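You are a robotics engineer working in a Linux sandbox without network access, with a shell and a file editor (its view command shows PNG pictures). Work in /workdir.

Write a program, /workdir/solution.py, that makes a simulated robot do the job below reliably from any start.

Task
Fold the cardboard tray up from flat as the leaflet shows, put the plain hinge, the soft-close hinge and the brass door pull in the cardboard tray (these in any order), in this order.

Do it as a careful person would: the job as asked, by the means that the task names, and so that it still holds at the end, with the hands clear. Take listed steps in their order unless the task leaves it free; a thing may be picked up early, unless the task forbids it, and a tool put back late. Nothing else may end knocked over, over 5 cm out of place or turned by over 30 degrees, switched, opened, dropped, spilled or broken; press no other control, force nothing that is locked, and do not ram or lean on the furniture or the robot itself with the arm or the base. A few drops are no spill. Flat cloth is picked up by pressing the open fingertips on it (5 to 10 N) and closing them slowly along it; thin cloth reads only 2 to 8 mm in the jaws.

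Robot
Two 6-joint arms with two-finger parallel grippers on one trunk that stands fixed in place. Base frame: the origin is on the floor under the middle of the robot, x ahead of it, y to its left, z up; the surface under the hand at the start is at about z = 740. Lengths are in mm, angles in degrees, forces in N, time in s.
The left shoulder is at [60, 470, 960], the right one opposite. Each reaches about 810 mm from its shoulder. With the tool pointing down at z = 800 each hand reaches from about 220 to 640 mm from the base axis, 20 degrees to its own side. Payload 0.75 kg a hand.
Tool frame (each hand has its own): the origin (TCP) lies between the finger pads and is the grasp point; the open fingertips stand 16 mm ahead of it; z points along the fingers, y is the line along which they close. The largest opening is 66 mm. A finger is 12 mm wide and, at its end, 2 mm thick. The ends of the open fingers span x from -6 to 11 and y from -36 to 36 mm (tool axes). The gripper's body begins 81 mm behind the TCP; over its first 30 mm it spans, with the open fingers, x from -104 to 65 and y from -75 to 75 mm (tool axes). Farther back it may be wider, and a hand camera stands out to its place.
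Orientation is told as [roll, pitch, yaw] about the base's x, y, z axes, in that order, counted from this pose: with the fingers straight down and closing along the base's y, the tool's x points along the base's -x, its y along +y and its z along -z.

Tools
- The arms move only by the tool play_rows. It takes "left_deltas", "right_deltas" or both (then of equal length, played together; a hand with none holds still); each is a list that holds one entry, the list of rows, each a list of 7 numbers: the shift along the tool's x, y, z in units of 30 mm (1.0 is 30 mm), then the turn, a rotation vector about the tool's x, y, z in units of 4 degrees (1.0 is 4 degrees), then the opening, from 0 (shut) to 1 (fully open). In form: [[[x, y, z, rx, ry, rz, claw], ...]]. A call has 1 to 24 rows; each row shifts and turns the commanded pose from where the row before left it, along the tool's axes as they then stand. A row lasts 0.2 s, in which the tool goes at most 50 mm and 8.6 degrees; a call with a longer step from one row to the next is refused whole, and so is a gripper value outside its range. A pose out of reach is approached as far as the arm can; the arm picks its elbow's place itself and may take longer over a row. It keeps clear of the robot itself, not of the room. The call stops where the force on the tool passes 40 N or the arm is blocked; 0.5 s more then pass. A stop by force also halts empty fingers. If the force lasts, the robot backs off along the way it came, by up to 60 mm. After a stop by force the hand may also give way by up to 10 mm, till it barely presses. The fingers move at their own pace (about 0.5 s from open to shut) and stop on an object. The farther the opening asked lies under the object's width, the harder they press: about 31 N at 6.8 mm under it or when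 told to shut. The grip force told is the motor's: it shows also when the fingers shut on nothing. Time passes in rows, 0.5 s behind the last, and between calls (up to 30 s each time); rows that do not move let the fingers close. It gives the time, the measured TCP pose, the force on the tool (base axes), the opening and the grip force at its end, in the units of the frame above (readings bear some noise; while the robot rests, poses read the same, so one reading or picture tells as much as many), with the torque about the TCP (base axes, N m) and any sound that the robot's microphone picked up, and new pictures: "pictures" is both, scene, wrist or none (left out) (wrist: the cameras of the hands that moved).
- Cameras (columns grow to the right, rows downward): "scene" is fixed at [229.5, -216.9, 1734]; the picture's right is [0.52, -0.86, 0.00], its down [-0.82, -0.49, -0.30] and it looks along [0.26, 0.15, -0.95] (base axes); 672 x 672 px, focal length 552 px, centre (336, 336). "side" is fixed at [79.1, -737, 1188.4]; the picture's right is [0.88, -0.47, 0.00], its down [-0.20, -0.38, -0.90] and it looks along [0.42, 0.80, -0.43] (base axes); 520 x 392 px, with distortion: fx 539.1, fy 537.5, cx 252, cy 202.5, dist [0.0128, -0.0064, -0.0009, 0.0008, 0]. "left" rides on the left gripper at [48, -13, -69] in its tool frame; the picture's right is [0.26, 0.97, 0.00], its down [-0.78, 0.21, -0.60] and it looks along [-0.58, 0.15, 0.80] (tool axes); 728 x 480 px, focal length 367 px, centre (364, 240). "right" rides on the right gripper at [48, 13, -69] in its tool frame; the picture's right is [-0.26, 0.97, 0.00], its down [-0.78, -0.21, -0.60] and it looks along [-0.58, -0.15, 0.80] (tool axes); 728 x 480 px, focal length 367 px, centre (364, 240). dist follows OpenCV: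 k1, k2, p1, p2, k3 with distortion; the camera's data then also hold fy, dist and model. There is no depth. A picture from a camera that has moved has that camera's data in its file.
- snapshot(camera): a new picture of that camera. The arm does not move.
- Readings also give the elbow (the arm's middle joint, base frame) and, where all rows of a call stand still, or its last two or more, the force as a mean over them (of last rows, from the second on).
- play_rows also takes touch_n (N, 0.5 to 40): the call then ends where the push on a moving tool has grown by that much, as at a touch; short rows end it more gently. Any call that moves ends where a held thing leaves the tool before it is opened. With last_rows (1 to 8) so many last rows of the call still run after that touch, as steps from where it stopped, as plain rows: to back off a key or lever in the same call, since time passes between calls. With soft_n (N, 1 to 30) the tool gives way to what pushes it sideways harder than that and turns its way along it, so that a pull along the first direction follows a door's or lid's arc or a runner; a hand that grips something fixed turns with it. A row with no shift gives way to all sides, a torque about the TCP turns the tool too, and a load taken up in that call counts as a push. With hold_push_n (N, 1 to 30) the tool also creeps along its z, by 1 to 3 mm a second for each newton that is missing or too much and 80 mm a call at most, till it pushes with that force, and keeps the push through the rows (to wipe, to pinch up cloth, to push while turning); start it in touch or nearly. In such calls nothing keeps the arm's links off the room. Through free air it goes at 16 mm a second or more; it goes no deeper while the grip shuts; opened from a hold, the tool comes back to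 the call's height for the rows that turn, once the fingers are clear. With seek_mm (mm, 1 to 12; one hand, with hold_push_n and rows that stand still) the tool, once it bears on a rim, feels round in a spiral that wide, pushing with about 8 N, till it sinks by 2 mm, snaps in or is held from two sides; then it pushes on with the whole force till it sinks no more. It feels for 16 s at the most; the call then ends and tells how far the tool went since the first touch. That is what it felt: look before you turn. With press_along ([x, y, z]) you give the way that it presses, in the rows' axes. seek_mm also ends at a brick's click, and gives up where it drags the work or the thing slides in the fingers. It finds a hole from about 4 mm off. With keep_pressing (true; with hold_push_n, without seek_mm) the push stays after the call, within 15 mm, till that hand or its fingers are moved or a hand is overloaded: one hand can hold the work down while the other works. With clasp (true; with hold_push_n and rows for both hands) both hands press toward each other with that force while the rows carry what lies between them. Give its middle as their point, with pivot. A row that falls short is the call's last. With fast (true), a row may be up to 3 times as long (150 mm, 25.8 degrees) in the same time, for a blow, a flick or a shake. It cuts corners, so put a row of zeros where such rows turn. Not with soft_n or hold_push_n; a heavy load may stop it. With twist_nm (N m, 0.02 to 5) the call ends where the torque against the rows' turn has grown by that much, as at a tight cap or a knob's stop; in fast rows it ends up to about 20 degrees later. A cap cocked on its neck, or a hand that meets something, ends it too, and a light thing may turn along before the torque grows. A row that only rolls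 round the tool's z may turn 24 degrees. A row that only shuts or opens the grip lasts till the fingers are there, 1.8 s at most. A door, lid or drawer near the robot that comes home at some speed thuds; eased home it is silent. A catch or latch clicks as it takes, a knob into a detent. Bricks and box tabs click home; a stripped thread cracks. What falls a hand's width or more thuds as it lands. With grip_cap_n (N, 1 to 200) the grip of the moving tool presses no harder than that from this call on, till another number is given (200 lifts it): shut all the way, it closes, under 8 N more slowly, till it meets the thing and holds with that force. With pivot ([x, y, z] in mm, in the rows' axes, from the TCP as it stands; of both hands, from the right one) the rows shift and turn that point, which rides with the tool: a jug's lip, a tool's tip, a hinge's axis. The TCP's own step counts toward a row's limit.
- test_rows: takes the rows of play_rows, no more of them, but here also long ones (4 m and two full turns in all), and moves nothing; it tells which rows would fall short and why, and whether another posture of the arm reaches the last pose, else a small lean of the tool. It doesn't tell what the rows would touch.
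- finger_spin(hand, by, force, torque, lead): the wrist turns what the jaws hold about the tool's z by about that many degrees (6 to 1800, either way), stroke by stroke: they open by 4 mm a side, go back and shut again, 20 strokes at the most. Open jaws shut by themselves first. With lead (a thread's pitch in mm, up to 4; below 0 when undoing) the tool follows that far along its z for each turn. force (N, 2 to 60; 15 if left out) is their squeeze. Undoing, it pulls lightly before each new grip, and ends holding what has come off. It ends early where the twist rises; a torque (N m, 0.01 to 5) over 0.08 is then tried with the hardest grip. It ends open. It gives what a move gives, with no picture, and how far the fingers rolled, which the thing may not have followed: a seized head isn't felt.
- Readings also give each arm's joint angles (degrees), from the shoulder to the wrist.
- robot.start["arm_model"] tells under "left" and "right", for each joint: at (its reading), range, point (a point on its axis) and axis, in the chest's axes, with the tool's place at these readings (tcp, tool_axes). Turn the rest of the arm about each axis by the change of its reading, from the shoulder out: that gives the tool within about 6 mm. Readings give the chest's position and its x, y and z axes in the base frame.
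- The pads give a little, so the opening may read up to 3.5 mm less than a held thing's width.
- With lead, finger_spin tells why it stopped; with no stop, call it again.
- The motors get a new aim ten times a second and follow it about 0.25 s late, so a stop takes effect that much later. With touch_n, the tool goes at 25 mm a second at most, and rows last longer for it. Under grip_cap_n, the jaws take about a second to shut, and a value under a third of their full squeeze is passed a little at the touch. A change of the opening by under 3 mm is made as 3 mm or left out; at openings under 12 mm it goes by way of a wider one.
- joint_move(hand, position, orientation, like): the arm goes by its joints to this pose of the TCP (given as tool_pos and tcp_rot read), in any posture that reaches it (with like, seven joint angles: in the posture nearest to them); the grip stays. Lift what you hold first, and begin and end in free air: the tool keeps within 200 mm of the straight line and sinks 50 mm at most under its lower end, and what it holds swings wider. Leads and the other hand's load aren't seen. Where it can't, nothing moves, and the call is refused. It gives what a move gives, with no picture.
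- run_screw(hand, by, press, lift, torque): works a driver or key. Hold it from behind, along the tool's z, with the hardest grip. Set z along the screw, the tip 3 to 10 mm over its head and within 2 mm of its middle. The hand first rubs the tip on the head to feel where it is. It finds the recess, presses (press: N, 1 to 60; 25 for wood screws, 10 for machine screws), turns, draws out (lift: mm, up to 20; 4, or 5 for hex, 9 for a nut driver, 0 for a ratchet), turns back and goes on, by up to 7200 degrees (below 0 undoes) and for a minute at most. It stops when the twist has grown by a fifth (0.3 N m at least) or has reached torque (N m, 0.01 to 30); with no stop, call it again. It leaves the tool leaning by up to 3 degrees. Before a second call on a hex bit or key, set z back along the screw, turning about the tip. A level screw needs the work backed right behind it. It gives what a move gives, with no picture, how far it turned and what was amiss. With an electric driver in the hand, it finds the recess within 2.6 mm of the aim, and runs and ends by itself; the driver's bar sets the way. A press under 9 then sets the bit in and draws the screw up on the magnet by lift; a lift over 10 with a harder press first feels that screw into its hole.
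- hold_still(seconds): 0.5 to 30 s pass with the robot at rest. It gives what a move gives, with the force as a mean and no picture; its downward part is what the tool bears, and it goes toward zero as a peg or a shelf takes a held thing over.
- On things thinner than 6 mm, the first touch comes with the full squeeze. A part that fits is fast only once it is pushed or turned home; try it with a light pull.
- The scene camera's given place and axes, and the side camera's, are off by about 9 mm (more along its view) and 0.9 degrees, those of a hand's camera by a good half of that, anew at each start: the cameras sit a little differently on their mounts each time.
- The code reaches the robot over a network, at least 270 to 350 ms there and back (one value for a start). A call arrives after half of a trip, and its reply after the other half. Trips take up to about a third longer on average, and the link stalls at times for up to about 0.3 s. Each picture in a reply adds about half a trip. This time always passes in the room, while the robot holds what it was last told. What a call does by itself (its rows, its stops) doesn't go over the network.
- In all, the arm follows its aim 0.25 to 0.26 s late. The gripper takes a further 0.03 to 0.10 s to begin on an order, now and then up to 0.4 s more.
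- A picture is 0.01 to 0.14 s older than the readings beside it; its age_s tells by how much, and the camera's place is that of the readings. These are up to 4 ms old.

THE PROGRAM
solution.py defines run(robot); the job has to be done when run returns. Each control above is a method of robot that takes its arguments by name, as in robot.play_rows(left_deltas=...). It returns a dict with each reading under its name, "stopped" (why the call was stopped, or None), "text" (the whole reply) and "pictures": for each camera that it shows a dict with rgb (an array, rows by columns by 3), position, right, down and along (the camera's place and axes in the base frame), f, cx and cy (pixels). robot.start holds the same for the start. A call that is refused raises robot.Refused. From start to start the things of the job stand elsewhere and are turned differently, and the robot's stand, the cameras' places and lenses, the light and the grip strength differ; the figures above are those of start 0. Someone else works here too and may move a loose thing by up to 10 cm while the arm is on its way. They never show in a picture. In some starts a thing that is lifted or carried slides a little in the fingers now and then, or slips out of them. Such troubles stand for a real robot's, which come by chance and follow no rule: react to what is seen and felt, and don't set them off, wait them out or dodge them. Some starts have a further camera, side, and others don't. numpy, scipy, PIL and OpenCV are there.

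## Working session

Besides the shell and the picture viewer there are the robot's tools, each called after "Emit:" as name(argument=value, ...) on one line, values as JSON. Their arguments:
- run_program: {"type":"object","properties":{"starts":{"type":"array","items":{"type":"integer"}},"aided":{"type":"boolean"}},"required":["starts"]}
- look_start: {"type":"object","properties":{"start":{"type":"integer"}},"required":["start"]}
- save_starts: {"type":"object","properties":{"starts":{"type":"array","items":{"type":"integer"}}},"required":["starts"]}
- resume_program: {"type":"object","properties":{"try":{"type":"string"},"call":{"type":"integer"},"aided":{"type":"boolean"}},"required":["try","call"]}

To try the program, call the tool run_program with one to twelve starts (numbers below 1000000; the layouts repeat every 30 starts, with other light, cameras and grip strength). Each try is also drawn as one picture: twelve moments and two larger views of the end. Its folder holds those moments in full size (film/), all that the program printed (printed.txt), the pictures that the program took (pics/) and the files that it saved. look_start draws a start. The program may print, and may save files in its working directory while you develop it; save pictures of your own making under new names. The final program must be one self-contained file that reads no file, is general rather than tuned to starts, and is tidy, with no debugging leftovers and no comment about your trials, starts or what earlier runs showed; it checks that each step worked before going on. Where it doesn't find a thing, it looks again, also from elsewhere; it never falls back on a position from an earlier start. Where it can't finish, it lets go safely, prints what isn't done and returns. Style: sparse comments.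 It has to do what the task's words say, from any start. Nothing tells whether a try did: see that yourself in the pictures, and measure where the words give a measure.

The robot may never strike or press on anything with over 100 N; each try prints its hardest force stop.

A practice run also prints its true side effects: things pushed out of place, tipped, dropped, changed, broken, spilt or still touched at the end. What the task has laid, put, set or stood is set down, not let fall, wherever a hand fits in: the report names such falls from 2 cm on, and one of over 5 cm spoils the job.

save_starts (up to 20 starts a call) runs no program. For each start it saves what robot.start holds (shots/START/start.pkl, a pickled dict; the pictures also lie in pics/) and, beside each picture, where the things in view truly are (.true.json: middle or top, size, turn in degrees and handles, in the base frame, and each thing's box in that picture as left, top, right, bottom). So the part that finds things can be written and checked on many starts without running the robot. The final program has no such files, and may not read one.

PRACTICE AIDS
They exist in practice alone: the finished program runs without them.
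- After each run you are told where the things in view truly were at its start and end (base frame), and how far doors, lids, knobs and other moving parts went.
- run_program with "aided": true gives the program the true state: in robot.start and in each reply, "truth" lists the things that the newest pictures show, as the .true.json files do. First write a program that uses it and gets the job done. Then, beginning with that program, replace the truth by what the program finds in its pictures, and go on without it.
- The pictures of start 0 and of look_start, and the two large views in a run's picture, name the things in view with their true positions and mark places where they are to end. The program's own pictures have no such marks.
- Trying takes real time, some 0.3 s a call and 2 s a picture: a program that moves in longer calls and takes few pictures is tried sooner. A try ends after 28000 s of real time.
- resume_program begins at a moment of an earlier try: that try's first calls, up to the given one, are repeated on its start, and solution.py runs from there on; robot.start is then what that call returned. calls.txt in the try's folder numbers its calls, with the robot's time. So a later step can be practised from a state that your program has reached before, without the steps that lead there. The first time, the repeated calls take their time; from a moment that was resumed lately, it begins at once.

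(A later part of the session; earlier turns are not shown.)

```bash
cd /workdir/dev; python3 build.py final; wc /workdir/solution.py; awk 'length>120' /workdir/solution.py | head; python3 -m pyflakes /workdir/solution.py 2>&1 | head; grep -n "open(\|pickle\|truth\|imwrite" /workdir/solution.py; cp -r /workdir/src /workdir/dev/src_095; cat /workdir/src/f_pack.py /workdir/src/d_station.py
```

```text
 1680  9457 77517 /workdir/solution.py
python3.13: No module named pyflakes


# ---------------------------------------------------------------- handling the hinges and the pull

WANTED = ["pull", "hinge", "hinge"]
SLOTS = {"hinge": (-50, 50), "pull": (0,)}
GRIP_HEIGHT = {"hinge": 7, "pull": 10, "tipped pull": 3}
HAND_BODY = np.vstack([block(-104, -55, 25, -125, -81), block(-60, 40, 75, -111, -81), block(30, 68, 35, -100, -60)])

# Leans of the hand along a thing and across it, the mildest first.
LEANS = sorted(itertools.product(range(-48, 49, 3), repeat=2), key=lambda lean: np.hypot(lean[0], 1.4 * lean[1]))


def clears_trunk(p, axes):
    body = p + (HAND_BODY - TIP) @ axes.T
    return ((body[:, 0] > 205) | (body[:, 2] > 855)).all()


def missing(things):
    return list((collections.Counter(WANTED) - collections.Counter(t.kind for t in things)).elements())


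class Packer(Folder):
    """Finds the loose things, keeps them out of the folding's way and lays them in the tray."""

    def __init__(self, robot):
        super().__init__(robot)
        self.things, self.phantoms, self.laid = [], [], []
        self.taken = None

    def gaps(self, p):
        """How far a point lies outside the tray's long walls and outside its ends."""
        return np.abs(self.tray.local(p)[..., :2]) - [HALF_X, HALF_Y]

    def inside(self, thing):
        return not self.open_ends() and (self.gaps(thing.corners) < [5, 0]).all()

    def packed(self, thing):
        """Whether it lies in the tray where it was set down, rather than where it fell."""
        spot = self.tray.local(thing.origin)
        return self.inside(thing) and any(kind == thing.kind and norm(spot - p) < 25 for kind, p in self.laid)

    def lacking(self):
        return missing(filter(self.packed, self.things))

    def add_things(self, view, centre, reach):
        found = [f for kind in set(missing(self.things)) for f in find_things(view, kind, centre, reach, 8)]
        for score, thing in sorted(found, key=lambda f: -f[0]):
            new = all(thing.distance(other) > 15 for other in self.things + self.phantoms)
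            if score > 0.5 and new and thing.kind in missing(self.things):
                self.things.append(thing)

    def take_stock(self):
        """Finds the tray and the things; what the scene camera doesn't show, the hands' cameras look for."""
        self.things = []
        self.add_things(self.survey(), np.array([520, 0, TABLE]), (290, 540))
        for x, y in ((380, -60), (340, -360), (340, 360), (520, -320), (520, 320), (380, 60)):
            if missing(self.things):
                arm = self.arms[np.sign(y)]
                arm.swing(np.array([x - 60, y, TABLE + 230]), tool_axes(-UP, LEFT, -AHEAD), gap=OPEN)
                self.move()
                self.add_things(self.hand_view(arm), np.array([x + 40, y, TABLE]), (160, 200))
                self.stow(arm)

    def in_the_way(self, thing):
        """Whether it lies where the blank will slide, or where the hands fold it."""
        motion = self.way_home()
        for k in np.linspace(0, 1, 6):
            x, y, _ = self.tray.moved(motion * k, self.tray.origin).local(thing.corners).T
            if ((np.abs(x) < 145) & (np.abs(y) < 235)).any():
                return True
        lane = -x * np.sign(y)
        return ((np.abs(x) < 175) & (np.abs(y) < 190) | (-50 < lane) & (lane < 200) & (np.abs(y) < 305)).any()

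    def parking_place(self, thing):
        def room(place):
            return min([80] + [place.distance(t) for t in self.things if t is not thing])

        def cost(place):
            far = max(0, place.origin[0] - 540)
            return norm(place.origin - thing.origin) + abs(place.yaw - thing.yaw) / 2 + 5 * far - 10 * room(place)

        outward = LEFT * self.hand_for(thing).end
        places = [Thing(thing.shape, on_table((x, 0)) + outward * y, thing.yaw - wrap(thing.yaw - yaw, 180))
                  for x in range(380, 581, 20) for y in range(350, 451, 20) for yaw in (thing.yaw, 0, 90)]
        for place in sorted(places, key=cost):
            if room(place) > 55 and not self.in_the_way(Thing(place.shape, place.origin - outward * 15, place.yaw)):
                return place
        raise Setback(f"there is no room for the {thing.kind}")

    def slot(self, thing):
        """The tray's y at which a thing has room."""
        def room(y):
            place = Thing(thing.shape, self.tray.at(0, y), self.tray.yaw)
            return min([2] + [place.distance(t) - place.half_width - t.half_width for t in others])

        others = [t for t in self.things if t is not thing and self.inside(t)]
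        return max((*SLOTS[thing.kind], *range(-52, 53, 4)), key=room)

    def grasp(self, arm, thing):
        """Where and how the fingertips take a thing: as upright as the reach allows."""
        p, across = thing.origin + UP * GRIP_HEIGHT[thing.shape], np.cross(UP, thing.axis)
        for along, aside in LEANS:
            axes = tool_axes(thing.axis * tan(along) + across * tan(aside) - UP, across, (arm.shoulder - p) * [1, 1, 0])
            if clears_trunk(p, axes) and all(arm.reaches(p + UP * h, axes, margin=3) for h in (0, 45)):
                return p + UP * 8 * abs(axes[2, 1]), axes
        raise Setback(f"the {thing.kind} is out of reach")

    def clear_tray_from(self, thing):
        """Slides the finished tray away from a thing that lies too near its outside for a finger to fit."""
        spot, gaps = self.tray.local(thing.origin), self.gaps(thing.origin)
        if not self.open_ends() and 0 < gaps.max() < 55:
            away = -self.tray.axes[:, gaps.argmax()] * np.sign(spot[gaps.argmax()])
            self.tug(-1 if spot[1] > 0 else 1, np.r_[away * (70 - gaps.max()), ZERO])
            self.survey()

    def approach(self, arm, thing):
        """Brings the hand over a thing and finds it in the hand's camera; returns it as seen there."""
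        self.clear_tray_from(thing)
        self.lift(arm, 130)
        for attempt in range(3):
            p, axes = self.grasp(arm, Thing(thing.shape, self.within_reach(arm, thing.origin, 645), thing.yaw))
            over = p + UP * 65 + unit((arm.shoulder - p) * [1, 1, 0]) * 10 + axes[:, 0] * 18
            if attempt == 0:
                arm.swing(over + UP * 45, axes, gap=OPEN)
            arm.to(over, axes)
            self.move()
            view = self.hand_view(arm)
            heights = range(0, 51, 10) if self.gaps(thing.origin).max() < 30 else [0]
            score, seen = max((refind(view, Thing(thing.shape, on_table(thing.origin, h), thing.yaw), 26)
                               for h in heights), key=lambda f: f[0] - 0.002 * f[1].origin[2])
            if score < 0.45:
                score, seen = find_things(view, thing.kind, on_table(thing.origin), (120, 120), 3)[0]
            others = [t for t in self.things if t is not thing]
            if score < 0.4 or any(seen.distance(t) < 15 for t in others):
                self.phantoms.append(thing)
                raise Setback(f"there is no {thing.kind} at {thing.origin[:2].round()}")
            self.things, before, thing = others + [seen], thing, seen
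            if norm(seen.origin - before.origin) < 15 and abs(wrap(seen.yaw - before.yaw, 180)) < 15:
                return seen
        raise Setback(f"the {thing.kind} does not lie still")

    def carry(self, arm, **options):
        self.move(carrying=True, **options)
        if arm.width < 5:
            raise Setback("the fingers hold nothing")

    def take(self, arm, thing):
        """Grips a thing; returns the tool's axes at which it hangs level."""
        p, axes = self.grasp(arm, thing)
        arm.to(p - axes[:, 2] * 32, axes, gap=50 if thing.shape == "tipped pull" or not self.inside(thing) else 34)
        self.arrive(arm)
        arm.to(p, step=10)
        self.move(learn=False)
        if arm.point()[2] > p[2] + 9:
            raise Setback(f"the fingers came down on the {thing.kind}")
        arm.by(ZERO, gap=0, rows=4)
        self.taken = arm, p, axes
        self.carry(arm, learn=False)
        across = np.cross(UP, thing.axis)
        return tool_axes(axes[:, 2] - across * (axes[:, 2] @ across), across, axes[:, 0])

    def bring(self, arm, p, axes, over_walls=88):
        """Carries what the hand holds to over p, no higher than the things and the tray's walls require."""
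        def height(p):
            return np.interp(self.gaps(p).max(), [80, 150], [over_walls if self.tray.angles["wall", 1] else 50, 50])

        start, axes0 = arm.planned()
        for k in np.linspace(0, 1, 7):
            point = start + (p - start) * k
            arm.to(on_table(point, height(point)), axes0 @ turn(turn_of(axes0.T @ axes) * k), step=25 if k else 12)
        self.carry(arm)

    def set_down(self, arm, p, axes):
        arm.to(p + UP * 58, axes, step=15)
        self.arrive(arm, carrying=True)
        arm.to(p + UP * 18, step=15)
        arm.to(p - UP, step=6)
        self.carry(arm, learn=False)
        if arm.point()[2] > p[2] + 18:
            raise Setback("the thing in the hand does not come down")
        self.taken = None
        arm.by(ZERO, gap=arm.width + (13 if self.gaps(p).max() < 30 else 40), rows=4)
        arm.to(p - axes[:, 2] * 30, step=10)
        self.lift(arm, 100)
        self.move()

    def leant_to_reach(self, arm, p, axes):
        sideways = np.cross(unit((p - arm.shoulder) * [1, 1, 0]), UP)
        for lean in range(0, 25, 2):
            if all(arm.reaches(p + UP * h, turn(sideways * lean) @ axes) for h in (0, 80)):
                return turn(sideways * lean) @ axes
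        raise Setback(f"the {arm.name} hand cannot reach {p.round()}")

    def park(self, arm, thing):
        place = self.parking_place(thing)
        p = place.origin + UP * GRIP_HEIGHT[thing.shape]
        axes = self.leant_to_reach(arm, p, turn(UP * (place.yaw - thing.yaw)) @ self.take(arm, thing))
        self.bring(arm, p, axes)
        self.set_down(arm, p, axes)

    def lay_in(self, arm, thing):
        y, level = self.slot(thing), self.take(arm, thing)

        def pose(y):
            p = self.tray.at(0, y, CARD + GRIP_HEIGHT[thing.shape])
            return p, self.leant_to_reach(arm, p, turn(UP * (self.tray.yaw + 180 - heading(level[:, 0]))) @ level)

        self.bring(arm, *pose(arm.end * 270))
        view = self.scene_view()
        view.hide_hand(*arm.fk(arm.q + arm.offsets), arm.width, slack=10)
        self.locate(view)
        self.bring(arm, *pose(y))
        self.set_down(arm, *pose(y))
        self.laid.append((thing.kind, y * LEFT))

    def hand_for(self, thing):
        return self.arms[1 if thing.origin[1] > 0 else -1]

    def make_room(self):
        """Moves things aside and slides the tray to its working place."""
        for _ in range(12):
            self.take_stock()
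            hindrances = [t for t in self.things if self.in_the_way(t) and not self.inside(t)]
            if (self.in_place(10) and not hindrances) if self.open_ends() else self.in_place(30):
                return
            if hindrances:
                arm = self.hand_for(hindrances[0])
                self.park(arm, self.approach(arm, hindrances[0]))
            elif self.open_ends():
                self.drag()
            else:
                self.tug(1 if self.tray.origin[1] > 0 else -1, self.way_home())
        raise Setback("the tray does not slide into place")

    def pack(self):
        """Lays one thing in the tray; one that lies awkwardly is first moved to a better place."""
        loose = [t for t in self.things if not self.packed(t)]
        if not loose:
            self.phantoms = []
            raise Setback(f"no camera shows the {self.lacking()[0]}")
        thing = min(loose, key=lambda t: (self.gaps(t.origin).max() > 0, WANTED.index(t.kind)))
        if self.inside(thing) and self.retries > 8:
            self.laid.append((thing.kind, self.tray.local(thing.origin)))
            return
        arm = self.hand_for(thing)
        thing = self.approach(arm, thing)
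        handy = self.grasp(arm, thing)[1][2, 2] < -cos(12) and self.gaps(thing.origin).max() > 30
        (self.lay_in if handy and self.in_place(32) else self.park)(arm, thing)


# ---------------------------------------------------------------- the work station

SPREAD = [5, 5, 1.2, 0.25, 0.25, 2]

# Fingertip's x, y and height from the middle of the blank's end; lean across and inward; spin.
CALIBRATION_POSES = [(0, 60, 230, 0, 10, 0), (0, 0, 75, 0, 10, 0), (-50, 20, 130, 10, 0, -45),
                     (-70, 0, 120, 0, 10, -90), (-30, 40, 110, -15, 25, -70), (-70, -40, 130, 25, 20, -90),
                     (30, 30, 130, 20, 5, 25), (10, 70, 120, -15, 25, 10)]


class Station(Rig):
    """Keeps the hands, the cameras and the tray in one frame."""

    def __init__(self, robot):
        super().__init__(robot)
        self.tray = Tray(np.array([440, 0, TABLE]), np.eye(3))
        self.scene_fix, self.edging = np.zeros(6), np.zeros((0, 3))

    def lift(self, arm, height):
        """Plans the way straight up; at the end of its reach the arm rises from the shoulder."""
        def low():
            return arm.planned()[0][2] < TABLE + height - 1

        if low():
            with contextlib.suppress(Setback):
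                arm.to(on_table(arm.planned()[0], height))
        for _ in range(12):
            if low():
                arm.add(arm.goal + [0, -1.5, 0, 0, 1.5, 0])

    def stow(self, *arms):
        """Takes the hands out of the scene camera's way."""
        for arm in arms or self.arms.values():
            self.lift(arm, 130)
            arm.swing(np.array([220, 520 * arm.end, 950]), tool_axes(-UP, LEFT, -AHEAD), gap=OPEN)
        self.move(learn=False)
        for arm in arms or self.arms.values():
            if norm(arm.point() - arm.planned()[0]) > 20:
                arm.command, arm.bias = arm.reading, np.zeros(6)

    def scene_view(self):
        picture = self.picture("scene")
        axes = np.column_stack([picture["right"], picture["down"], picture["along"]])
        return View(picture, neutral_warmth(picture), picture["position"] + self.scene_fix[:3],
                    turn(self.scene_fix[3:]) @ axes)

    def settle(self, tray, pivot):
        """Takes the tray as seen near the pivot, standing level."""
        axes = turn(UP * wrap(tray.yaw, 180))
        self.tray = Tray(pivot - axes @ (tray.local(pivot) * (1 if abs(wrap(tray.yaw)) < 90 else [-1, -1, 1])),
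                         axes, tray.angles)

    def locate(self, view):
        """Finds the tray in the scene camera's view, wherever it lies."""
        flat = not any(self.tray.angles.values())
        tray = Tray(np.array([440, 0, TABLE]), np.eye(3) if flat else self.tray.axes, self.tray.angles)
        tray, score = search_tray(view, tray, range(-88, 90, 4) if flat else range(-48, 49, 4), 270)
        tray, share, _ = fit_tray(view, tray, tray.origin, [10, 10, 0.1, 0.01, 0.01, 4], reaches=(6, 4, 3, 3))
        calibrated = self.scene_fix.any()
        if score < 0.35 or calibrated and share < 0.4:
            raise Setback("the scene camera does not show the tray")
        self.tray = tray

    def survey(self):
        self.stow()
        view = self.scene_view()
        self.locate(view)
        self.edging = find_edging(view, self.tray)
        return view

    def within_reach(self, arm, p, radius):
        away = (p - arm.shoulder) * [1, 1, 0]
        return p - unit(away) * max(0, norm(away) - radius)

    def calibration_shots(self, arm):
        shots, outward = [], self.tray.y * arm.end
        for x, y, height, across, inward, spin in CALIBRATION_POSES:
            p = self.within_reach(arm, self.tray.at(x, arm.end * (150 + y), height), 540)
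            p[0] = np.clip(p[0], 300, 490)
            camera_side = turn(-UP * spin * arm.end) @ outward
            axes = tool_axes(-UP + self.tray.x * tan(across) - outward * tan(inward), np.cross(camera_side, UP),
                             camera_side)
            if arm.reaches(p, axes):
                arm.swing(p, axes, gap=OPEN)
                self.move()
                shots.append((self.picture(arm.name), arm.q))
        self.stow(arm)
        return shots

    def calibrate(self):
        """Works out from pictures of the flat blank where the fingertips and the cameras truly are."""
        self.survey()
        before = self.tray
        shots = {arm: self.calibration_shots(arm) for arm in self.arms.values()}
        view = self.survey()
        if norm(self.tray.origin - before.origin) > 3 or abs(self.tray.yaw - before.yaw) > 1:
            raise Setback("the blank was moved")
        seen, calibration = self.tray, Calibration(shots, self.tray)
        for arm in shots:
            if calibration.add_hand(arm, shots[arm]) < 4:
                raise Setback(f"the {arm.name} camera shows too little of the blank")
        self.tray = calibration.tray
        seen = fit_tray(view, seen, seen.origin, [10, 10, 12, 0.6, 0.6, 2], reaches=(4, 3, 3))[0]
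        correction = self.tray.axes @ seen.axes.T
        self.scene_fix = np.r_[self.tray.origin + correction @ (view.eye - seen.origin) - view.eye,
                               turn_of(correction)]

    def ready(self, arm):
        """Plans the way to where the hand's camera shows its end of the tray."""
        outward = self.tray.y * arm.end
        p = self.within_reach(arm, self.tray.at(0, arm.end * 200, 115), 560)
        if norm(arm.planned()[0] - p) > 10 or arm.gap < OPEN:
            self.lift(arm, 85)
            arm.swing(p, tool_axes(-UP - outward * tan(5), self.tray.x, outward), gap=OPEN)

    def hand_view(self, arm):
        view, other = hand_view(arm, self.picture(arm.name), arm.q, arm.width), self.arms[-arm.end]
        view.hide_hand(*other.fk(other.q + other.offsets), other.width, slack=5)
        return view

    def inspect(self, end, *unsure):
        """Looks at one end of the tray and brings its pose and its creases up to date."""
        self.ready(self.arms[end])
        self.move()
        view, pivot, angles = self.hand_view(self.arms[end]), self.tray.at(0, end * 150), self.tray.angles
        view.hide(self.edging)
        creases = [c for c in angles if (c[0] == "wall" or c[-1] == end) and (angles[c] or c in unsure)]
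        for search in (False, True):
            tray = search_tray(view, self.tray, range(-12, 13, 2), 45)[0] if search else self.tray
            for _ in range(2):
                tray = Tray(on_table(tray.origin), turn(UP * tray.yaw), angles)
                for crease in unsure:
                    if crease[0] in ("wall", "ear", "outer"):
                        tray = scan_crease(tray, crease, [(view, tray)])
                tray, share, _ = fit_tray(view, tray, pivot, SPREAD, creases)
            if share > 0.55:
                self.settle(tray, pivot)
                return view, self.tray
        raise Setback("the tray is not where it was")
```

Emit:
run_program(starts=[2010,2011,2012,2013,2014,2015,2016,2017,2018,2019])

```text
start 2010: the program ran to its end; ended at 1217 s after 443 calls; force stops 1, the hardest at 40 N; side effects: none; picture: runs/095_start2010/film.png
truly, at the start (base frame, mm): cardboard tray middle [416.0, -23.0, 741.0], turned -103.0 degrees; plain hinge middle [403.0, -289.0, 750.0], turned 65.0 degrees; cardboard tray inside top [420.0, -24.0, 742.0], turned -103.0 degrees; soft-close hinge middle [571.0, -289.0, 754.0], turned -138.0 degrees; brass door pull middle [527.0, 352.0, 754.0], turned 22.0 degrees; cardboard tray left front ear middle [354.0, 131.0, 741.0], turned to 0.0 degrees (shut 90.0, open 0.0); cardboard tray right front ear middle [292.0, -132.0, 741.0], turned to 0.0 degrees (shut 90.0, open 0.0); cardboard tray front wall middle [321.0, 0.0, 741.0], turned to 0.0 degrees (shut 90.0, open 0.0); cardboard tray right wall top middle [379.0, -179.0, 741.0], turned to 0.0 degrees (shut 90.0, open 0.0); cardboard tray right outer wall middle [385.0, -151.0, 741.0], turned to 0.0 degrees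 (shut 90.0, open 0.0); cardboard tray right inner wall middle [372.0, -206.0, 741.0], turned to 0.0 degrees (shut 90.0, open 0.0); cardboard tray left outer wall middle [447.0, 106.0, 741.0], turned to 0.0 degrees (shut 90.0, open 0.0); cardboard tray left wall top middle [453.0, 133.0, 741.0], turned to 0.0 degrees (shut 90.0, open 0.0); cardboard tray left inner wall middle [460.0, 160.0, 741.0], turned to 0.0 degrees (shut 90.0, open 0.0); cardboard tray right back ear middle [477.0, -176.0, 741.0], turned to 0.0 degrees (shut 90.0, open 0.0); cardboard tray left back ear middle [540.0, 87.0, 741.0], turned to 0.0 degrees (shut 90.0, open 0.0)
truly, at the end (base frame, mm): cardboard tray middle [410.0, 0.0, 741.0], turned -103.0 degrees; plain hinge middle [399.0, -49.0, 752.0], turned -13.0 degrees; cardboard tray inside top [414.0, -1.0, 742.0], turned -103.0 degrees; soft-close hinge middle [421.0, 45.0, 756.0], turned 167.0 degrees; brass door pull middle [410.0, 2.0, 756.0], turned -13.0 degrees
truly, parts that move: cardboard tray left front ear turns from 90 (shut) to 0 (open) degrees: 0 at the start, -24.1 to 151.1 on the way, 89.6 at the end; cardboard tray right front ear turns from 90 (shut) to 0 (open) degrees: 0 at the start, -23.4 to 150.9 on the way, 89.6 at the end; cardboard tray front wall turns from 90 (shut) to 0 (open) degrees: 0 at the start, 0 to 147.4 on the way, 89.3 at the end; cardboard tray right wall top turns from 90 (shut) to 0 (open) degrees: 0 at the start, 0 to 89.9 on the way, 88.5 at the end; cardboard tray right outer wall turns from 90 (shut) to 0 (open) degrees: 0 at the start, -0.1 to 90.5 on the way, 89.5 at the end; cardboard tray right inner wall turns from 90 (shut) to 0 (open) degrees: 0 at the start, 0 to 131.9 on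 the way, 90.7 at the end; cardboard tray left outer wall turns from 90 (shut) to 0 (open) degrees: 0 at the start, -0.1 to 92.7 on the way, 89.5 at the end; cardboard tray left wall top turns from 90 (shut) to 0 (open) degrees: 0 at the start, -15.5 to 90.5 on the way, 88.8 at the end
close_end: stopped in row 12 (right hand): the force on the tool passed its limit at 40 N (the readings are from after the stop)
close_end: the inner wall did not go down
The tray is folded and holds both hinges and the pull.

start 2011: the program ran to its end; ended at 997 s after 361 calls; force stops 0; side effects: none; picture: runs/095_start2011/film.png
truly, at the start (base frame, mm): cardboard tray middle [416.0, 42.0, 741.0], turned -79.0 degrees; plain hinge middle [298.0, -306.0, 750.0], turned 155.0 degrees; cardboard tray inside top [420.0, 43.0, 742.0], turned -79.0 degrees; soft-close hinge middle [452.0, -349.0, 754.0], turned -64.0 degrees; brass door pull middle [434.0, 341.0, 754.0], turned 95.0 degrees; cardboard tray left front ear middle [296.0, 156.0, 741.0], turned to 0.0 degrees (shut 90.0, open 0.0); cardboard tray left outer wall middle [390.0, 171.0, 741.0], turned to 0.0 degrees (shut 90.0, open 0.0); cardboard tray left wall top middle [384.0, 199.0, 741.0], turned to 0.0 degrees (shut 90.0, open 0.0); cardboard tray front wall middle [320.0, 23.0, 741.0], turned to 0.0 degrees (shut 90.0, open 0.0); cardboard tray left inner wall middle [379.0, 226.0, 741.0], turned to 0.0 degrees (shut 90.0, open 0.0); cardboard tray right inner wall middle [452.0, -143.0, 741.0], turned to 0.0 degrees (shut 90.0, open 0.0); cardboard tray right front ear middle [348.0, -109.0, 741.0], turned to 0.0 degrees (shut 90.0, open 0.0); cardboard tray right wall top middle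 [447.0, -115.0, 741.0], turned to 0.0 degrees (shut 90.0, open 0.0); cardboard tray left back ear middle [483.0, 193.0, 741.0], turned to 0.0 degrees (shut 90.0, open 0.0); cardboard tray right outer wall middle [441.0, -88.0, 741.0], turned to 0.0 degrees (shut 90.0, open 0.0); cardboard tray back wall middle [511.0, 61.0, 741.0], turned to 0.0 degrees (shut 90.0, open 0.0)
truly, at the end (base frame, mm): cardboard tray middle [406.0, 0.0, 741.0], turned -99.0 degrees; plain hinge middle [398.0, -49.0, 752.0], turned 171.0 degrees; cardboard tray inside top [410.0, -1.0, 742.0], turned -99.0 degrees; soft-close hinge middle [414.0, 48.0, 756.0], turned -10.0 degrees; brass door pull middle [404.0, 0.0, 756.0], turned 171.0 degrees
truly, parts that move: cardboard tray left front ear turns from 90 (shut) to 0 (open) degrees: 0 at the start, -20.7 to 150.5 on the way, 89.6 at the end; cardboard tray left outer wall turns from 90 (shut) to 0 (open) degrees: 0 at the start, -0.1 to 90.5 on the way, 89.5 at the end; cardboard tray left wall top turns from 90 (shut) to 0 (open) degrees: 0 at the start, -0.2 to 89.3 on the way, 87.6 at the end; cardboard tray front wall turns from 90 (shut) to 0 (open) degrees: 0 at the start, 0 to 146 on the way, 89.3 at the end; cardboard tray left inner wall turns from 90 (shut) to 0 (open) degrees: 0 at the start, 0 to 128.5 on the way, 91.6 at the end; cardboard tray right inner wall turns from 90 (shut) to 0 (open) degrees: 0 at the start, 0 to 132 on the way, 88.9 at the end; cardboard tray right front ear turns from 90 (shut) to 0 (open) degrees: 0 at the start, -19.2 to 151.5 on the way, 89.6 at the end; cardboard tray right wall top turns from 90 (shut) to 0 (open) degrees: 0 at the start, -0.3 to 91.7 on the way, 90.3 at the end
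The tray is folded and holds both hinges and the pull.

start 2012: the program ran to its end; ended at 1001 s after 356 calls; force stops 0; side effects: none; picture: runs/095_start2012/film.png
truly, at the start (base frame, mm): cardboard tray middle [515.0, -40.0, 741.0], turned 101.0 degrees; plain hinge middle [373.0, -331.0, 750.0], turned 75.0 degrees; cardboard tray inside top [512.0, -41.0, 742.0], turned 101.0 degrees; soft-close hinge middle [575.0, -315.0, 754.0], turned 1.0 degrees; brass door pull middle [573.0, 327.0, 754.0], turned 43.0 degrees; cardboard tray right back ear middle [395.0, 74.0, 741.0], turned to 0.0 degrees (shut 90.0, open 0.0); cardboard tray right inner wall middle [479.0, 145.0, 741.0], turned to 0.0 degrees (shut 90.0, open 0.0); cardboard tray right wall top middle [484.0, 117.0, 741.0], turned to 0.0 degrees (shut 90.0, open 0.0); cardboard tray right outer wall middle [490.0, 90.0, 741.0], turned to 0.0 degrees (shut 90.0, open 0.0); cardboard tray back wall middle [420.0, -59.0, 741.0], turned to 0.0 degrees (shut 90.0, open 0.0); cardboard tray right front ear middle [583.0, 111.0, 741.0], turned to 0.0 degrees (shut 90.0, open 0.0); cardboard tray left back ear middle [448.0, -191.0, 741.0], turned to 0.0 degrees (shut 90.0, open 0.0); cardboard tray front wall middle [611.0, -21.0, 741.0], turned to 0.0 degrees (shut 90.0, open 0.0); cardboard tray left outer wall middle [541.0, -169.0, 741.0], turned to 0.0 degrees (shut 90.0, open 0.0); cardboard tray left wall top middle [547.0, -197.0, 741.0], turned to 0.0 degrees (shut 90.0, open 0.0); cardboard tray left inner wall middle [552.0, -224.0, 741.0], turned to 0.0 degrees (shut 90.0, open 0.0)
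truly, at the end (base frame, mm): cardboard tray middle [411.0, -3.0, 741.0], turned 81.0 degrees; plain hinge middle [407.0, -53.0, 752.0], turned -10.0 degrees; cardboard tray inside top [407.0, -3.0, 742.0], turned 81.0 degrees; soft-close hinge middle [421.0, 47.0, 756.0], turned -11.0 degrees; brass door pull middle [415.0, -5.0, 756.0], turned -10.0 degrees
truly, parts that move: cardboard tray right back ear turns from 90 (shut) to 0 (open) degrees: 0 at the start, -27.7 to 151.1 on the way, 89.6 at the end; cardboard tray right inner wall turns from 90 (shut) to 0 (open) degrees: 0 at the start, 0 to 108.1 on the way, 83.7 at the end; cardboard tray right wall top turns from 90 (shut) to 0 (open) degrees: 0 at the start, -0.2 to 99.5 on the way, 95.5 at the end; cardboard tray right outer wall turns from 90 (shut) to 0 (open) degrees: 0 at the start, -0.1 to 90.5 on the way, 89.5 at the end; cardboard tray back wall turns from 90 (shut) to 0 (open) degrees: 0 at the start, 0 to 148.9 on the way, 89.3 at the end; cardboard tray right front ear turns from 90 (shut) to 0 (open) degrees: 0 at the start, -13.1 to 151.4 on the way, 89.6 at the end; cardboard tray left back ear turns from 90 (shut) to 0 (open) degrees: 0 at the start, -27.7 to 151.1 on the way, 89.6 at the end; cardboard tray front wall turns from 90 (shut) to 0 (open) degrees: 0 at the start, 0 to 144.1 on the way, 89.3 at the end
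The tray is folded and holds both hinges and the pull.

start 2013: the program ran to its end; ended at 926 s after 329 calls; force stops 0; side effects: none; picture: runs/095_start2013/film.png
truly, at the start (base frame, mm): cardboard tray middle [445.0, -77.0, 741.0], turned 98.0 degrees; plain hinge middle [303.0, -306.0, 750.0], turned 20.0 degrees; cardboard tray inside top [441.0, -77.0, 742.0], turned 98.0 degrees; soft-close hinge middle [433.0, -369.0, 754.0], turned 58.0 degrees; brass door pull middle [439.0, 362.0, 754.0], turned 7.0 degrees; cardboard tray left inner wall middle [471.0, -263.0, 741.0], turned to 0.0 degrees (shut 90.0, open 0.0); cardboard tray left wall top middle [467.0, -236.0, 741.0], turned to 0.0 degrees (shut 90.0, open 0.0); cardboard tray left back ear middle [369.0, -224.0, 741.0], turned to 0.0 degrees (shut 90.0, open 0.0); cardboard tray right back ear middle [332.0, 44.0, 741.0], turned to 0.0 degrees (shut 90.0, open 0.0); cardboard tray left outer wall middle [463.0, -208.0, 741.0], turned to 0.0 degrees (shut 90.0, open 0.0); cardboard tray right wall top middle [423.0, 82.0, 741.0], turned to 0.0 degrees (shut 90.0, open 0.0); cardboard tray right outer wall middle [427.0, 54.0, 741.0], turned to 0.0 degrees (shut 90.0, open 0.0); cardboard tray right inner wall middle [420.0, 110.0, 741.0], turned to 0.0 degrees (shut 90.0, open 0.0); cardboard tray left front ear middle [558.0, -198.0, 741.0], turned to 0.0 degrees (shut 90.0, open 0.0); cardboard tray back wall middle [349.0, -90.0, 741.0], turned to 0.0 degrees (shut 90.0, open 0.0); cardboard tray right front ear middle [521.0, 70.0, 741.0], turned to 0.0 degrees (shut 90.0, open 0.0)
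truly, at the end (base frame, mm): cardboard tray middle [400.0, 11.0, 741.0], turned 82.0 degrees; plain hinge middle [394.0, -38.0, 752.0], turned -9.0 degrees; cardboard tray inside top [396.0, 12.0, 742.0], turned 82.0 degrees; soft-close hinge middle [410.0, 60.0, 756.0], turned -9.0 degrees; brass door pull middle [402.0, 12.0, 756.0], turned -8.0 degrees
truly, parts that move: cardboard tray left inner wall turns from 90 (shut) to 0 (open) degrees: 0 at the start, 0 to 131 on the way, 90.7 at the end; cardboard tray left wall top turns from 90 (shut) to 0 (open) degrees: 0 at the start, -0.1 to 90 on the way, 88.5 at the end; cardboard tray left back ear turns from 90 (shut) to 0 (open) degrees: 0 at the start, -25 to 151.4 on the way, 89.6 at the end; cardboard tray right back ear turns from 90 (shut) to 0 (open) degrees: 0 at the start, -25.5 to 151.5 on the way, 89.6 at the end; cardboard tray left outer wall turns from 90 (shut) to 0 (open) degrees: 0 at the start, -0.1 to 90.5 on the way, 89.5 at the end; cardboard tray right wall top turns from 90 (shut) to 0 (open) degrees: 0 at the start, -0.1 to 90.7 on the way, 89 at the end; cardboard tray right outer wall turns from 90 (shut) to 0 (open) degrees: 0 at the start, -0.1 to 90.5 on the way, 89.5 at the end; cardboard tray right inner wall turns from 90 (shut) to 0 (open) degrees: 0 at the start, 0 to 131.8 on the way, 90.2 at the end
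The tray is folded and holds both hinges and the pull.

start 2014: the program ran to its end; ended at 904 s after 322 calls; force stops 0; side effects: none; picture: runs/095_start2014/film.png
truly, at the start (base frame, mm): cardboard tray middle [442.0, 4.0, 741.0], turned 70.0 degrees; plain hinge middle [467.0, -430.0, 750.0], turned -179.0 degrees; cardboard tray inside top [439.0, 5.0, 742.0], turned 70.0 degrees; soft-close hinge middle [501.0, -318.0, 754.0], turned -95.0 degrees; brass door pull middle [507.0, 392.0, 754.0], turned 13.0 degrees; cardboard tray left inner wall middle [377.0, -173.0, 741.0], turned to 0.0 degrees (shut 90.0, open 0.0); cardboard tray back wall middle [351.0, 38.0, 741.0], turned to 0.0 degrees (shut 90.0, open 0.0); cardboard tray left wall top middle [387.0, -146.0, 741.0], turned to 0.0 degrees (shut 90.0, open 0.0); cardboard tray right back ear middle [400.0, 164.0, 741.0], turned to 0.0 degrees (shut 90.0, open 0.0); cardboard tray left outer wall middle [396.0, -120.0, 741.0], turned to 0.0 degrees (shut 90.0, open 0.0); cardboard tray left back ear middle [306.0, -90.0, 741.0], turned to 0.0 degrees (shut 90.0, open 0.0); cardboard tray left front ear middle [485.0, -156.0, 741.0], turned to 0.0 degrees (shut 90.0, open 0.0); cardboard tray right outer wall middle [488.0, 128.0, 741.0], turned to 0.0 degrees (shut 90.0, open 0.0); cardboard tray right wall top middle [498.0, 154.0, 741.0], turned to 0.0 degrees (shut 90.0, open 0.0); cardboard tray right inner wall middle [508.0, 180.0, 741.0], turned to 0.0 degrees (shut 90.0, open 0.0); cardboard tray front wall middle [533.0, -30.0, 741.0], turned to 0.0 degrees (shut 90.0, open 0.0)
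truly, at the end (base frame, mm): cardboard tray middle [407.0, 0.0, 741.0], turned 79.0 degrees; plain hinge middle [399.0, -49.0, 752.0], turned 169.0 degrees; cardboard tray inside top [403.0, 0.0, 742.0], turned 79.0 degrees; soft-close hinge middle [417.0, 47.0, 756.0], turned 169.0 degrees; brass door pull middle [411.0, 2.0, 756.0], turned -11.0 degrees
truly, parts that move: cardboard tray left inner wall turns from 90 (shut) to 0 (open) degrees: 0 at the start, 0 to 131.3 on the way, 91.7 at the end; cardboard tray back wall turns from 90 (shut) to 0 (open) degrees: 0 at the start, 0 to 147.9 on the way, 89.3 at the end; cardboard tray left wall top turns from 90 (shut) to 0 (open) degrees: 0 at the start, -0.1 to 88.9 on the way, 87.5 at the end; cardboard tray right back ear turns from 90 (shut) to 0 (open) degrees: 0 at the start, -25.7 to 150.9 on the way, 89.6 at the end; cardboard tray left outer wall turns from 90 (shut) to 0 (open) degrees: 0 at the start, -0.1 to 90.5 on the way, 89.5 at the end; cardboard tray left back ear turns from 90 (shut) to 0 (open) degrees: 0 at the start, -24.9 to 151.4 on the way, 89.6 at the end; cardboard tray left front ear turns from 90 (shut) to 0 (open) degrees: 0 at the start, -23.6 to 150.6 on the way, 89.6 at the end; cardboard tray right outer wall turns from 90 (shut) to 0 (open) degrees: 0 at the start, -0.1 to 90.5 on the way, 89.5 at the end
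The tray is folded and holds both hinges and the pull.

start 2015: the program ran to its end; ended at 1002 s after 359 calls; force stops 0; side effects: none; picture: runs/095_start2015/film.png
truly, at the start (base frame, mm): cardboard tray middle [465.0, 70.0, 741.0], turned -110.0 degrees; plain hinge middle [409.0, -273.0, 750.0], turned -69.0 degrees; cardboard tray inside top [468.0, 69.0, 742.0], turned -110.0 degrees; soft-close hinge middle [527.0, -347.0, 754.0], turned 103.0 degrees; brass door pull middle [671.0, 287.0, 754.0], turned -2.0 degrees; cardboard tray right inner wall middle [400.0, -106.0, 741.0], turned to 0.0 degrees (shut 90.0, open 0.0); cardboard tray right wall top middle [409.0, -80.0, 741.0], turned to 0.0 degrees (shut 90.0, open 0.0); cardboard tray right front ear middle [328.0, -23.0, 741.0], turned to 0.0 degrees (shut 90.0, open 0.0); cardboard tray right outer wall middle [419.0, -54.0, 741.0], turned to 0.0 degrees (shut 90.0, open 0.0); cardboard tray right back ear middle [508.0, -90.0, 741.0], turned to 0.0 degrees (shut 90.0, open 0.0); cardboard tray front wall middle [374.0, 104.0, 741.0], turned to 0.0 degrees (shut 90.0, open 0.0); cardboard tray left front ear middle [422.0, 230.0, 741.0], turned to 0.0 degrees (shut 90.0, open 0.0); cardboard tray back wall middle [556.0, 37.0, 741.0], turned to -0.0 degrees (shut 90.0, open 0.0); cardboard tray left outer wall middle [510.0, 194.0, 741.0], turned to 0.0 degrees (shut 90.0, open 0.0); cardboard tray left wall top middle [520.0, 221.0, 741.0], turned to 0.0 degrees (shut 90.0, open 0.0); cardboard tray left inner wall middle [530.0, 247.0, 741.0], turned to 0.0 degrees (shut 90.0, open 0.0)
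truly, at the end (base frame, mm): cardboard tray middle [401.0, 3.0, 741.0], turned -100.0 degrees; plain hinge middle [392.0, -46.0, 752.0], turned -10.0 degrees; cardboard tray inside top [405.0, 3.0, 742.0], turned -100.0 degrees; soft-close hinge middle [412.0, 52.0, 756.0], turned 170.0 degrees; brass door pull middle [404.0, 5.0, 756.0], turned -9.0 degrees
truly, parts that move: cardboard tray right inner wall turns from 90 (shut) to 0 (open) degrees: 0 at the start, 0 to 129.3 on the way, 93.1 at the end; cardboard tray right wall top turns from 90 (shut) to 0 (open) degrees: 0 at the start, -0.2 to 87.5 on the way, 86.1 at the end; cardboard tray right front ear turns from 90 (shut) to 0 (open) degrees: 0 at the start, -22.7 to 151.3 on the way, 89.6 at the end; cardboard tray right outer wall turns from 90 (shut) to 0 (open) degrees: 0 at the start, -0.1 to 90.5 on the way, 89.5 at the end; cardboard tray right back ear turns from 90 (shut) to 0 (open) degrees: 0 at the start, -20 to 151.6 on the way, 89.6 at the end; cardboard tray front wall turns from 90 (shut) to 0 (open) degrees: 0 at the start, 0 to 147.2 on the way, 89.3 at the end; cardboard tray left front ear turns from 90 (shut) to 0 (open) degrees: 0 at the start, -23.5 to 150.4 on the way, 89.6 at the end; cardboard tray back wall turns from 90 (shut) to 0 (open) degrees: -0 at the start, -0 to 145.5 on the way, 89.3 at the end
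The tray is folded and holds both hinges and the pull.

start 2016: the program ran to its end; ended at 1026 s after 360 calls; force stops 0; side effects: none; picture: runs/095_start2016/film.png
truly, at the start (base frame, mm): cardboard tray middle [512.0, -14.0, 741.0], turned -82.0 degrees; plain hinge middle [412.0, -295.0, 750.0], turned 66.0 degrees; cardboard tray inside top [516.0, -14.0, 742.0], turned -82.0 degrees; soft-close hinge middle [614.0, -300.0, 754.0], turned -84.0 degrees; brass door pull middle [405.0, 382.0, 754.0], turned 28.0 degrees; cardboard tray right front ear middle [437.0, -161.0, 741.0], turned to 0.0 degrees (shut 90.0, open 0.0); cardboard tray left front ear middle [399.0, 106.0, 741.0], turned to 0.0 degrees (shut 90.0, open 0.0); cardboard tray right wall top middle [535.0, -173.0, 741.0], turned to 0.0 degrees (shut 90.0, open 0.0); cardboard tray right outer wall middle [531.0, -145.0, 741.0], turned to 0.0 degrees (shut 90.0, open 0.0); cardboard tray right inner wall middle [539.0, -200.0, 741.0], turned to 0.0 degrees (shut 90.0, open 0.0); cardboard tray front wall middle [416.0, -28.0, 741.0], turned to 0.0 degrees (shut 90.0, open 0.0); cardboard tray left wall top middle [490.0, 145.0, 741.0], turned to 0.0 degrees (shut 90.0, open 0.0); cardboard tray left outer wall middle [494.0, 117.0, 741.0], turned to 0.0 degrees (shut 90.0, open 0.0); cardboard tray left inner wall middle [486.0, 172.0, 741.0], turned to 0.0 degrees (shut 90.0, open 0.0); cardboard tray right back ear middle [626.0, -134.0, 741.0], turned to 0.0 degrees (shut 90.0, open 0.0); cardboard tray left back ear middle [588.0, 133.0, 741.0], turned to 0.0 degrees (shut 90.0, open 0.0)
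truly, at the end (base frame, mm): cardboard tray middle [406.0, 4.0, 741.0], turned -100.0 degrees; plain hinge middle [400.0, -47.0, 752.0], turned -9.0 degrees; cardboard tray inside top [410.0, 4.0, 742.0], turned -100.0 degrees; soft-close hinge middle [410.0, 51.0, 756.0], turned 170.0 degrees; brass door pull middle [403.0, 7.0, 756.0], turned -9.0 degrees
truly, parts that move: cardboard tray right front ear turns from 90 (shut) to 0 (open) degrees: 0 at the start, -18.1 to 151.7 on the way, 89.6 at the end; cardboard tray left front ear turns from 90 (shut) to 0 (open) degrees: 0 at the start, -20.7 to 151.3 on the way, 89.6 at the end; cardboard tray right wall top turns from 90 (shut) to 0 (open) degrees: 0 at the start, -0.2 to 94.3 on the way, 92.9 at the end; cardboard tray right outer wall turns from 90 (shut) to 0 (open) degrees: 0 at the start, -0.1 to 90.6 on the way, 89.5 at the end; cardboard tray right inner wall turns from 90 (shut) to 0 (open) degrees: 0 at the start, -0.4 to 132.3 on the way, 86.3 at the end; cardboard tray front wall turns from 90 (shut) to 0 (open) degrees: 0 at the start, -0.1 to 145.7 on the way, 89.3 at the end; cardboard tray left wall top turns from 90 (shut) to 0 (open) degrees: 0 at the start, -0.2 to 99 on the way, 95.4 at the end; cardboard tray left outer wall turns from 90 (shut) to 0 (open) degrees: 0 at the start, -0.1 to 90.5 on the way, 89.5 at the end
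make_room: stopped in row 6 (right hand): the held thing left the tool
The tray is folded and holds both hinges and the pull.

start 2017: the program ran to its end; ended at 994 s after 362 calls; force stops 0; side effects: none; picture: runs/095_start2017/film.png
truly, at the start (base frame, mm): cardboard tray middle [424.0, -13.0, 741.0], turned 55.0 degrees; plain hinge middle [392.0, -236.0, 750.0], turned -177.0 degrees; cardboard tray inside top [420.0, -11.0, 742.0], turned 55.0 degrees; soft-close hinge middle [577.0, -264.0, 754.0], turned -3.0 degrees; brass door pull middle [368.0, 292.0, 754.0], turned 2.0 degrees; cardboard tray left front ear middle [424.0, -178.0, 741.0], turned to 0.0 degrees (shut 90.0, open 0.0); cardboard tray back wall middle [344.0, 43.0, 741.0], turned to -0.0 degrees (shut 90.0, open 0.0); cardboard tray left inner wall middle [315.0, -167.0, 741.0], turned to 0.0 degrees (shut 90.0, open 0.0); cardboard tray left wall top middle [331.0, -144.0, 741.0], turned to 0.0 degrees (shut 90.0, open 0.0); cardboard tray left outer wall middle [347.0, -121.0, 741.0], turned to 0.0 degrees (shut 90.0, open 0.0); cardboard tray left back ear middle [268.0, -68.0, 741.0], turned to 0.0 degrees (shut 90.0, open 0.0); cardboard tray right back ear middle [424.0, 153.0, 741.0], turned to 0.0 degrees (shut 90.0, open 0.0); cardboard tray front wall middle [503.0, -69.0, 741.0], turned to 0.0 degrees (shut 90.0, open 0.0); cardboard tray right outer wall middle [500.0, 95.0, 741.0], turned to 0.0 degrees (shut 90.0, open 0.0); cardboard tray right wall top middle [516.0, 118.0, 741.0], turned to 0.0 degrees (shut 90.0, open 0.0); cardboard tray right inner wall middle [532.0, 141.0, 741.0], turned to 0.0 degrees (shut 90.0, open 0.0)
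truly, at the end (base frame, mm): cardboard tray middle [401.0, 3.0, 741.0], turned 77.0 degrees; plain hinge middle [390.0, -43.0, 752.0], turned 168.0 degrees; cardboard tray inside top [397.0, 4.0, 742.0], turned 77.0 degrees; soft-close hinge middle [410.0, 52.0, 756.0], turned -14.0 degrees; brass door pull middle [405.0, 4.0, 756.0], turned -12.0 degrees
truly, parts that move: cardboard tray left front ear turns from 90 (shut) to 0 (open) degrees: 0 at the start, -22.1 to 150.9 on the way, 89.6 at the end; cardboard tray back wall turns from 90 (shut) to 0 (open) degrees: -0 at the start, -0 to 146.2 on the way, 89.3 at the end; cardboard tray left inner wall turns from 90 (shut) to 0 (open) degrees: 0 at the start, 0 to 131.5 on the way, 92.1 at the end; cardboard tray left wall top turns from 90 (shut) to 0 (open) degrees: 0 at the start, -0.1 to 88.5 on the way, 87.1 at the end; cardboard tray left outer wall turns from 90 (shut) to 0 (open) degrees: 0 at the start, -0.1 to 90.5 on the way, 89.5 at the end; cardboard tray left back ear turns from 90 (shut) to 0 (open) degrees: 0 at the start, -19.6 to 151.3 on the way, 89.6 at the end; cardboard tray right back ear turns from 90 (shut) to 0 (open) degrees: 0 at the start, -21.3 to 151.2 on the way, 89.6 at the end; cardboard tray front wall turns from 90 (shut) to 0 (open) degrees: 0 at the start, 0 to 146.3 on the way, 89.3 at the end
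The tray is folded and holds both hinges and the pull.

start 2018: the program ran to its end; ended at 963 s after 353 calls; force stops 0; side effects: none; picture: runs/095_start2018/film.png
truly, at the start (base frame, mm): cardboard tray middle [438.0, 51.0, 741.0], turned -77.0 degrees; plain hinge middle [400.0, -253.0, 750.0], turned 96.0 degrees; cardboard tray inside top [442.0, 52.0, 742.0], turned -77.0 degrees; soft-close hinge middle [614.0, -283.0, 754.0], turned 128.0 degrees; brass door pull middle [404.0, 340.0, 754.0], turned 113.0 degrees; cardboard tray right front ear middle [375.0, -102.0, 741.0], turned to 0.0 degrees (shut 90.0, open 0.0); cardboard tray left front ear middle [316.0, 162.0, 741.0], turned to 0.0 degrees (shut 90.0, open 0.0); cardboard tray left outer wall middle [409.0, 180.0, 741.0], turned to 0.0 degrees (shut 90.0, open 0.0); cardboard tray left wall top middle [403.0, 207.0, 741.0], turned to 0.0 degrees (shut 90.0, open 0.0); cardboard tray right inner wall middle [479.0, -133.0, 741.0], turned to 0.0 degrees (shut 90.0, open 0.0); cardboard tray right wall top middle [473.0, -106.0, 741.0], turned to 0.0 degrees (shut 90.0, open 0.0); cardboard tray front wall middle [344.0, 30.0, 741.0], turned to 0.0 degrees (shut 90.0, open 0.0); cardboard tray right outer wall middle [467.0, -78.0, 741.0], turned to 0.0 degrees (shut 90.0, open 0.0); cardboard tray left inner wall middle [397.0, 234.0, 741.0], turned to 0.0 degrees (shut 90.0, open 0.0); cardboard tray left back ear middle [502.0, 204.0, 741.0], turned to 0.0 degrees (shut 90.0, open 0.0); cardboard tray back wall middle [533.0, 72.0, 741.0], turned to 0.0 degrees (shut 90.0, open 0.0)
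truly, at the end (base frame, mm): cardboard tray middle [397.0, 1.0, 741.0], turned -99.0 degrees; plain hinge middle [386.0, -47.0, 752.0], turned -10.0 degrees; cardboard tray inside top [401.0, 1.0, 742.0], turned -99.0 degrees; soft-close hinge middle [403.0, 51.0, 756.0], turned 169.0 degrees; brass door pull middle [397.0, 3.0, 756.0], turned 171.0 degrees
truly, parts that move: cardboard tray right front ear turns from 90 (shut) to 0 (open) degrees: 0 at the start, -19.2 to 151.1 on the way, 89.6 at the end; cardboard tray left front ear turns from 90 (shut) to 0 (open) degrees: 0 at the start, -21.3 to 151.1 on the way, 89.6 at the end; cardboard tray left outer wall turns from 90 (shut) to 0 (open) degrees: 0 at the start, -0.1 to 90.5 on the way, 89.5 at the end; cardboard tray left wall top turns from 90 (shut) to 0 (open) degrees: 0 at the start, -0.1 to 98.2 on the way, 95.4 at the end; cardboard tray right inner wall turns from 90 (shut) to 0 (open) degrees: 0 at the start, 0 to 109 on the way, 84.8 at the end; cardboard tray right wall top turns from 90 (shut) to 0 (open) degrees: 0 at the start, -0.3 to 95.8 on the way, 94.4 at the end; cardboard tray front wall turns from 90 (shut) to 0 (open) degrees: 0 at the start, 0 to 146 on the way, 89.2 at the end; cardboard tray right outer wall turns from 90 (shut) to 0 (open) degrees: 0 at the start, -0.1 to 90.5 on the way, 89.5 at the end
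The tray is folded and holds both hinges and the pull.

start 2019: the program ran to its end; ended at 935 s after 348 calls; force stops 0; side effects: none; picture: runs/095_start2019/film.png
truly, at the start (base frame, mm): cardboard tray middle [485.0, -56.0, 741.0], turned -97.0 degrees; plain hinge middle [404.0, -314.0, 750.0], turned 106.0 degrees; cardboard tray inside top [489.0, -56.0, 742.0], turned -97.0 degrees; soft-close hinge middle [590.0, -456.0, 754.0], turned -97.0 degrees; brass door pull middle [584.0, 318.0, 754.0], turned -104.0 degrees; cardboard tray left front ear middle [407.0, 90.0, 741.0], turned to 0.0 degrees (shut 90.0, open 0.0); cardboard tray right inner wall middle [463.0, -242.0, 741.0], turned to 0.0 degrees (shut 90.0, open 0.0); cardboard tray front wall middle [389.0, -44.0, 741.0], turned to 0.0 degrees (shut 90.0, open 0.0); cardboard tray left outer wall middle [501.0, 75.0, 741.0], turned to 0.0 degrees (shut 90.0, open 0.0); cardboard tray left wall top middle [505.0, 103.0, 741.0], turned to 0.0 degrees (shut 90.0, open 0.0); cardboard tray right wall top middle [466.0, -215.0, 741.0], turned to 0.0 degrees (shut 90.0, open 0.0); cardboard tray left inner wall middle [508.0, 131.0, 741.0], turned to 0.0 degrees (shut 90.0, open 0.0); cardboard tray right outer wall middle [469.0, -187.0, 741.0], turned to 0.0 degrees (shut 90.0, open 0.0); cardboard tray right back ear middle [564.0, -201.0, 741.0], turned to 0.0 degrees (shut 90.0, open 0.0); cardboard tray right front ear middle [374.0, -178.0, 741.0], turned to 0.0 degrees (shut 90.0, open 0.0); cardboard tray left back ear middle [597.0, 67.0, 741.0], turned to 0.0 degrees (shut 90.0, open 0.0)
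truly, at the end (base frame, mm): cardboard tray middle [400.0, 0.0, 741.0], turned -102.0 degrees; plain hinge middle [409.0, 49.0, 752.0], turned -14.0 degrees; cardboard tray inside top [404.0, -1.0, 742.0], turned -102.0 degrees; soft-close hinge middle [387.0, -47.0, 756.0], turned 168.0 degrees; brass door pull middle [399.0, 4.0, 756.0], turned -11.0 degrees
truly, parts that move: cardboard tray left front ear turns from 90 (shut) to 0 (open) degrees: 0 at the start, -23.1 to 151.2 on the way, 89.6 at the end; cardboard tray right inner wall turns from 90 (shut) to 0 (open) degrees: 0 at the start, 0 to 129.8 on the way, 90.9 at the end; cardboard tray front wall turns from 90 (shut) to 0 (open) degrees: 0 at the start, 0 to 147 on the way, 89.2 at the end; cardboard tray left outer wall turns from 90 (shut) to 0 (open) degrees: 0 at the start, -0.1 to 90.5 on the way, 89.5 at the end; cardboard tray left wall top turns from 90 (shut) to 0 (open) degrees: 0 at the start, -0.2 to 88.1 on the way, 86.4 at the end; cardboard tray right wall top turns from 90 (shut) to 0 (open) degrees: 0 at the start, -0.1 to 89.7 on the way, 88.3 at the end; cardboard tray left inner wall turns from 90 (shut) to 0 (open) degrees: 0 at the start, 0 to 130 on the way, 92.8 at the end; cardboard tray right outer wall turns from 90 (shut) to 0 (open) degrees: 0 at the start, -0.1 to 90.5 on the way, 89.5 at the end
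The tray is folded and holds both hinges and the pull.
```

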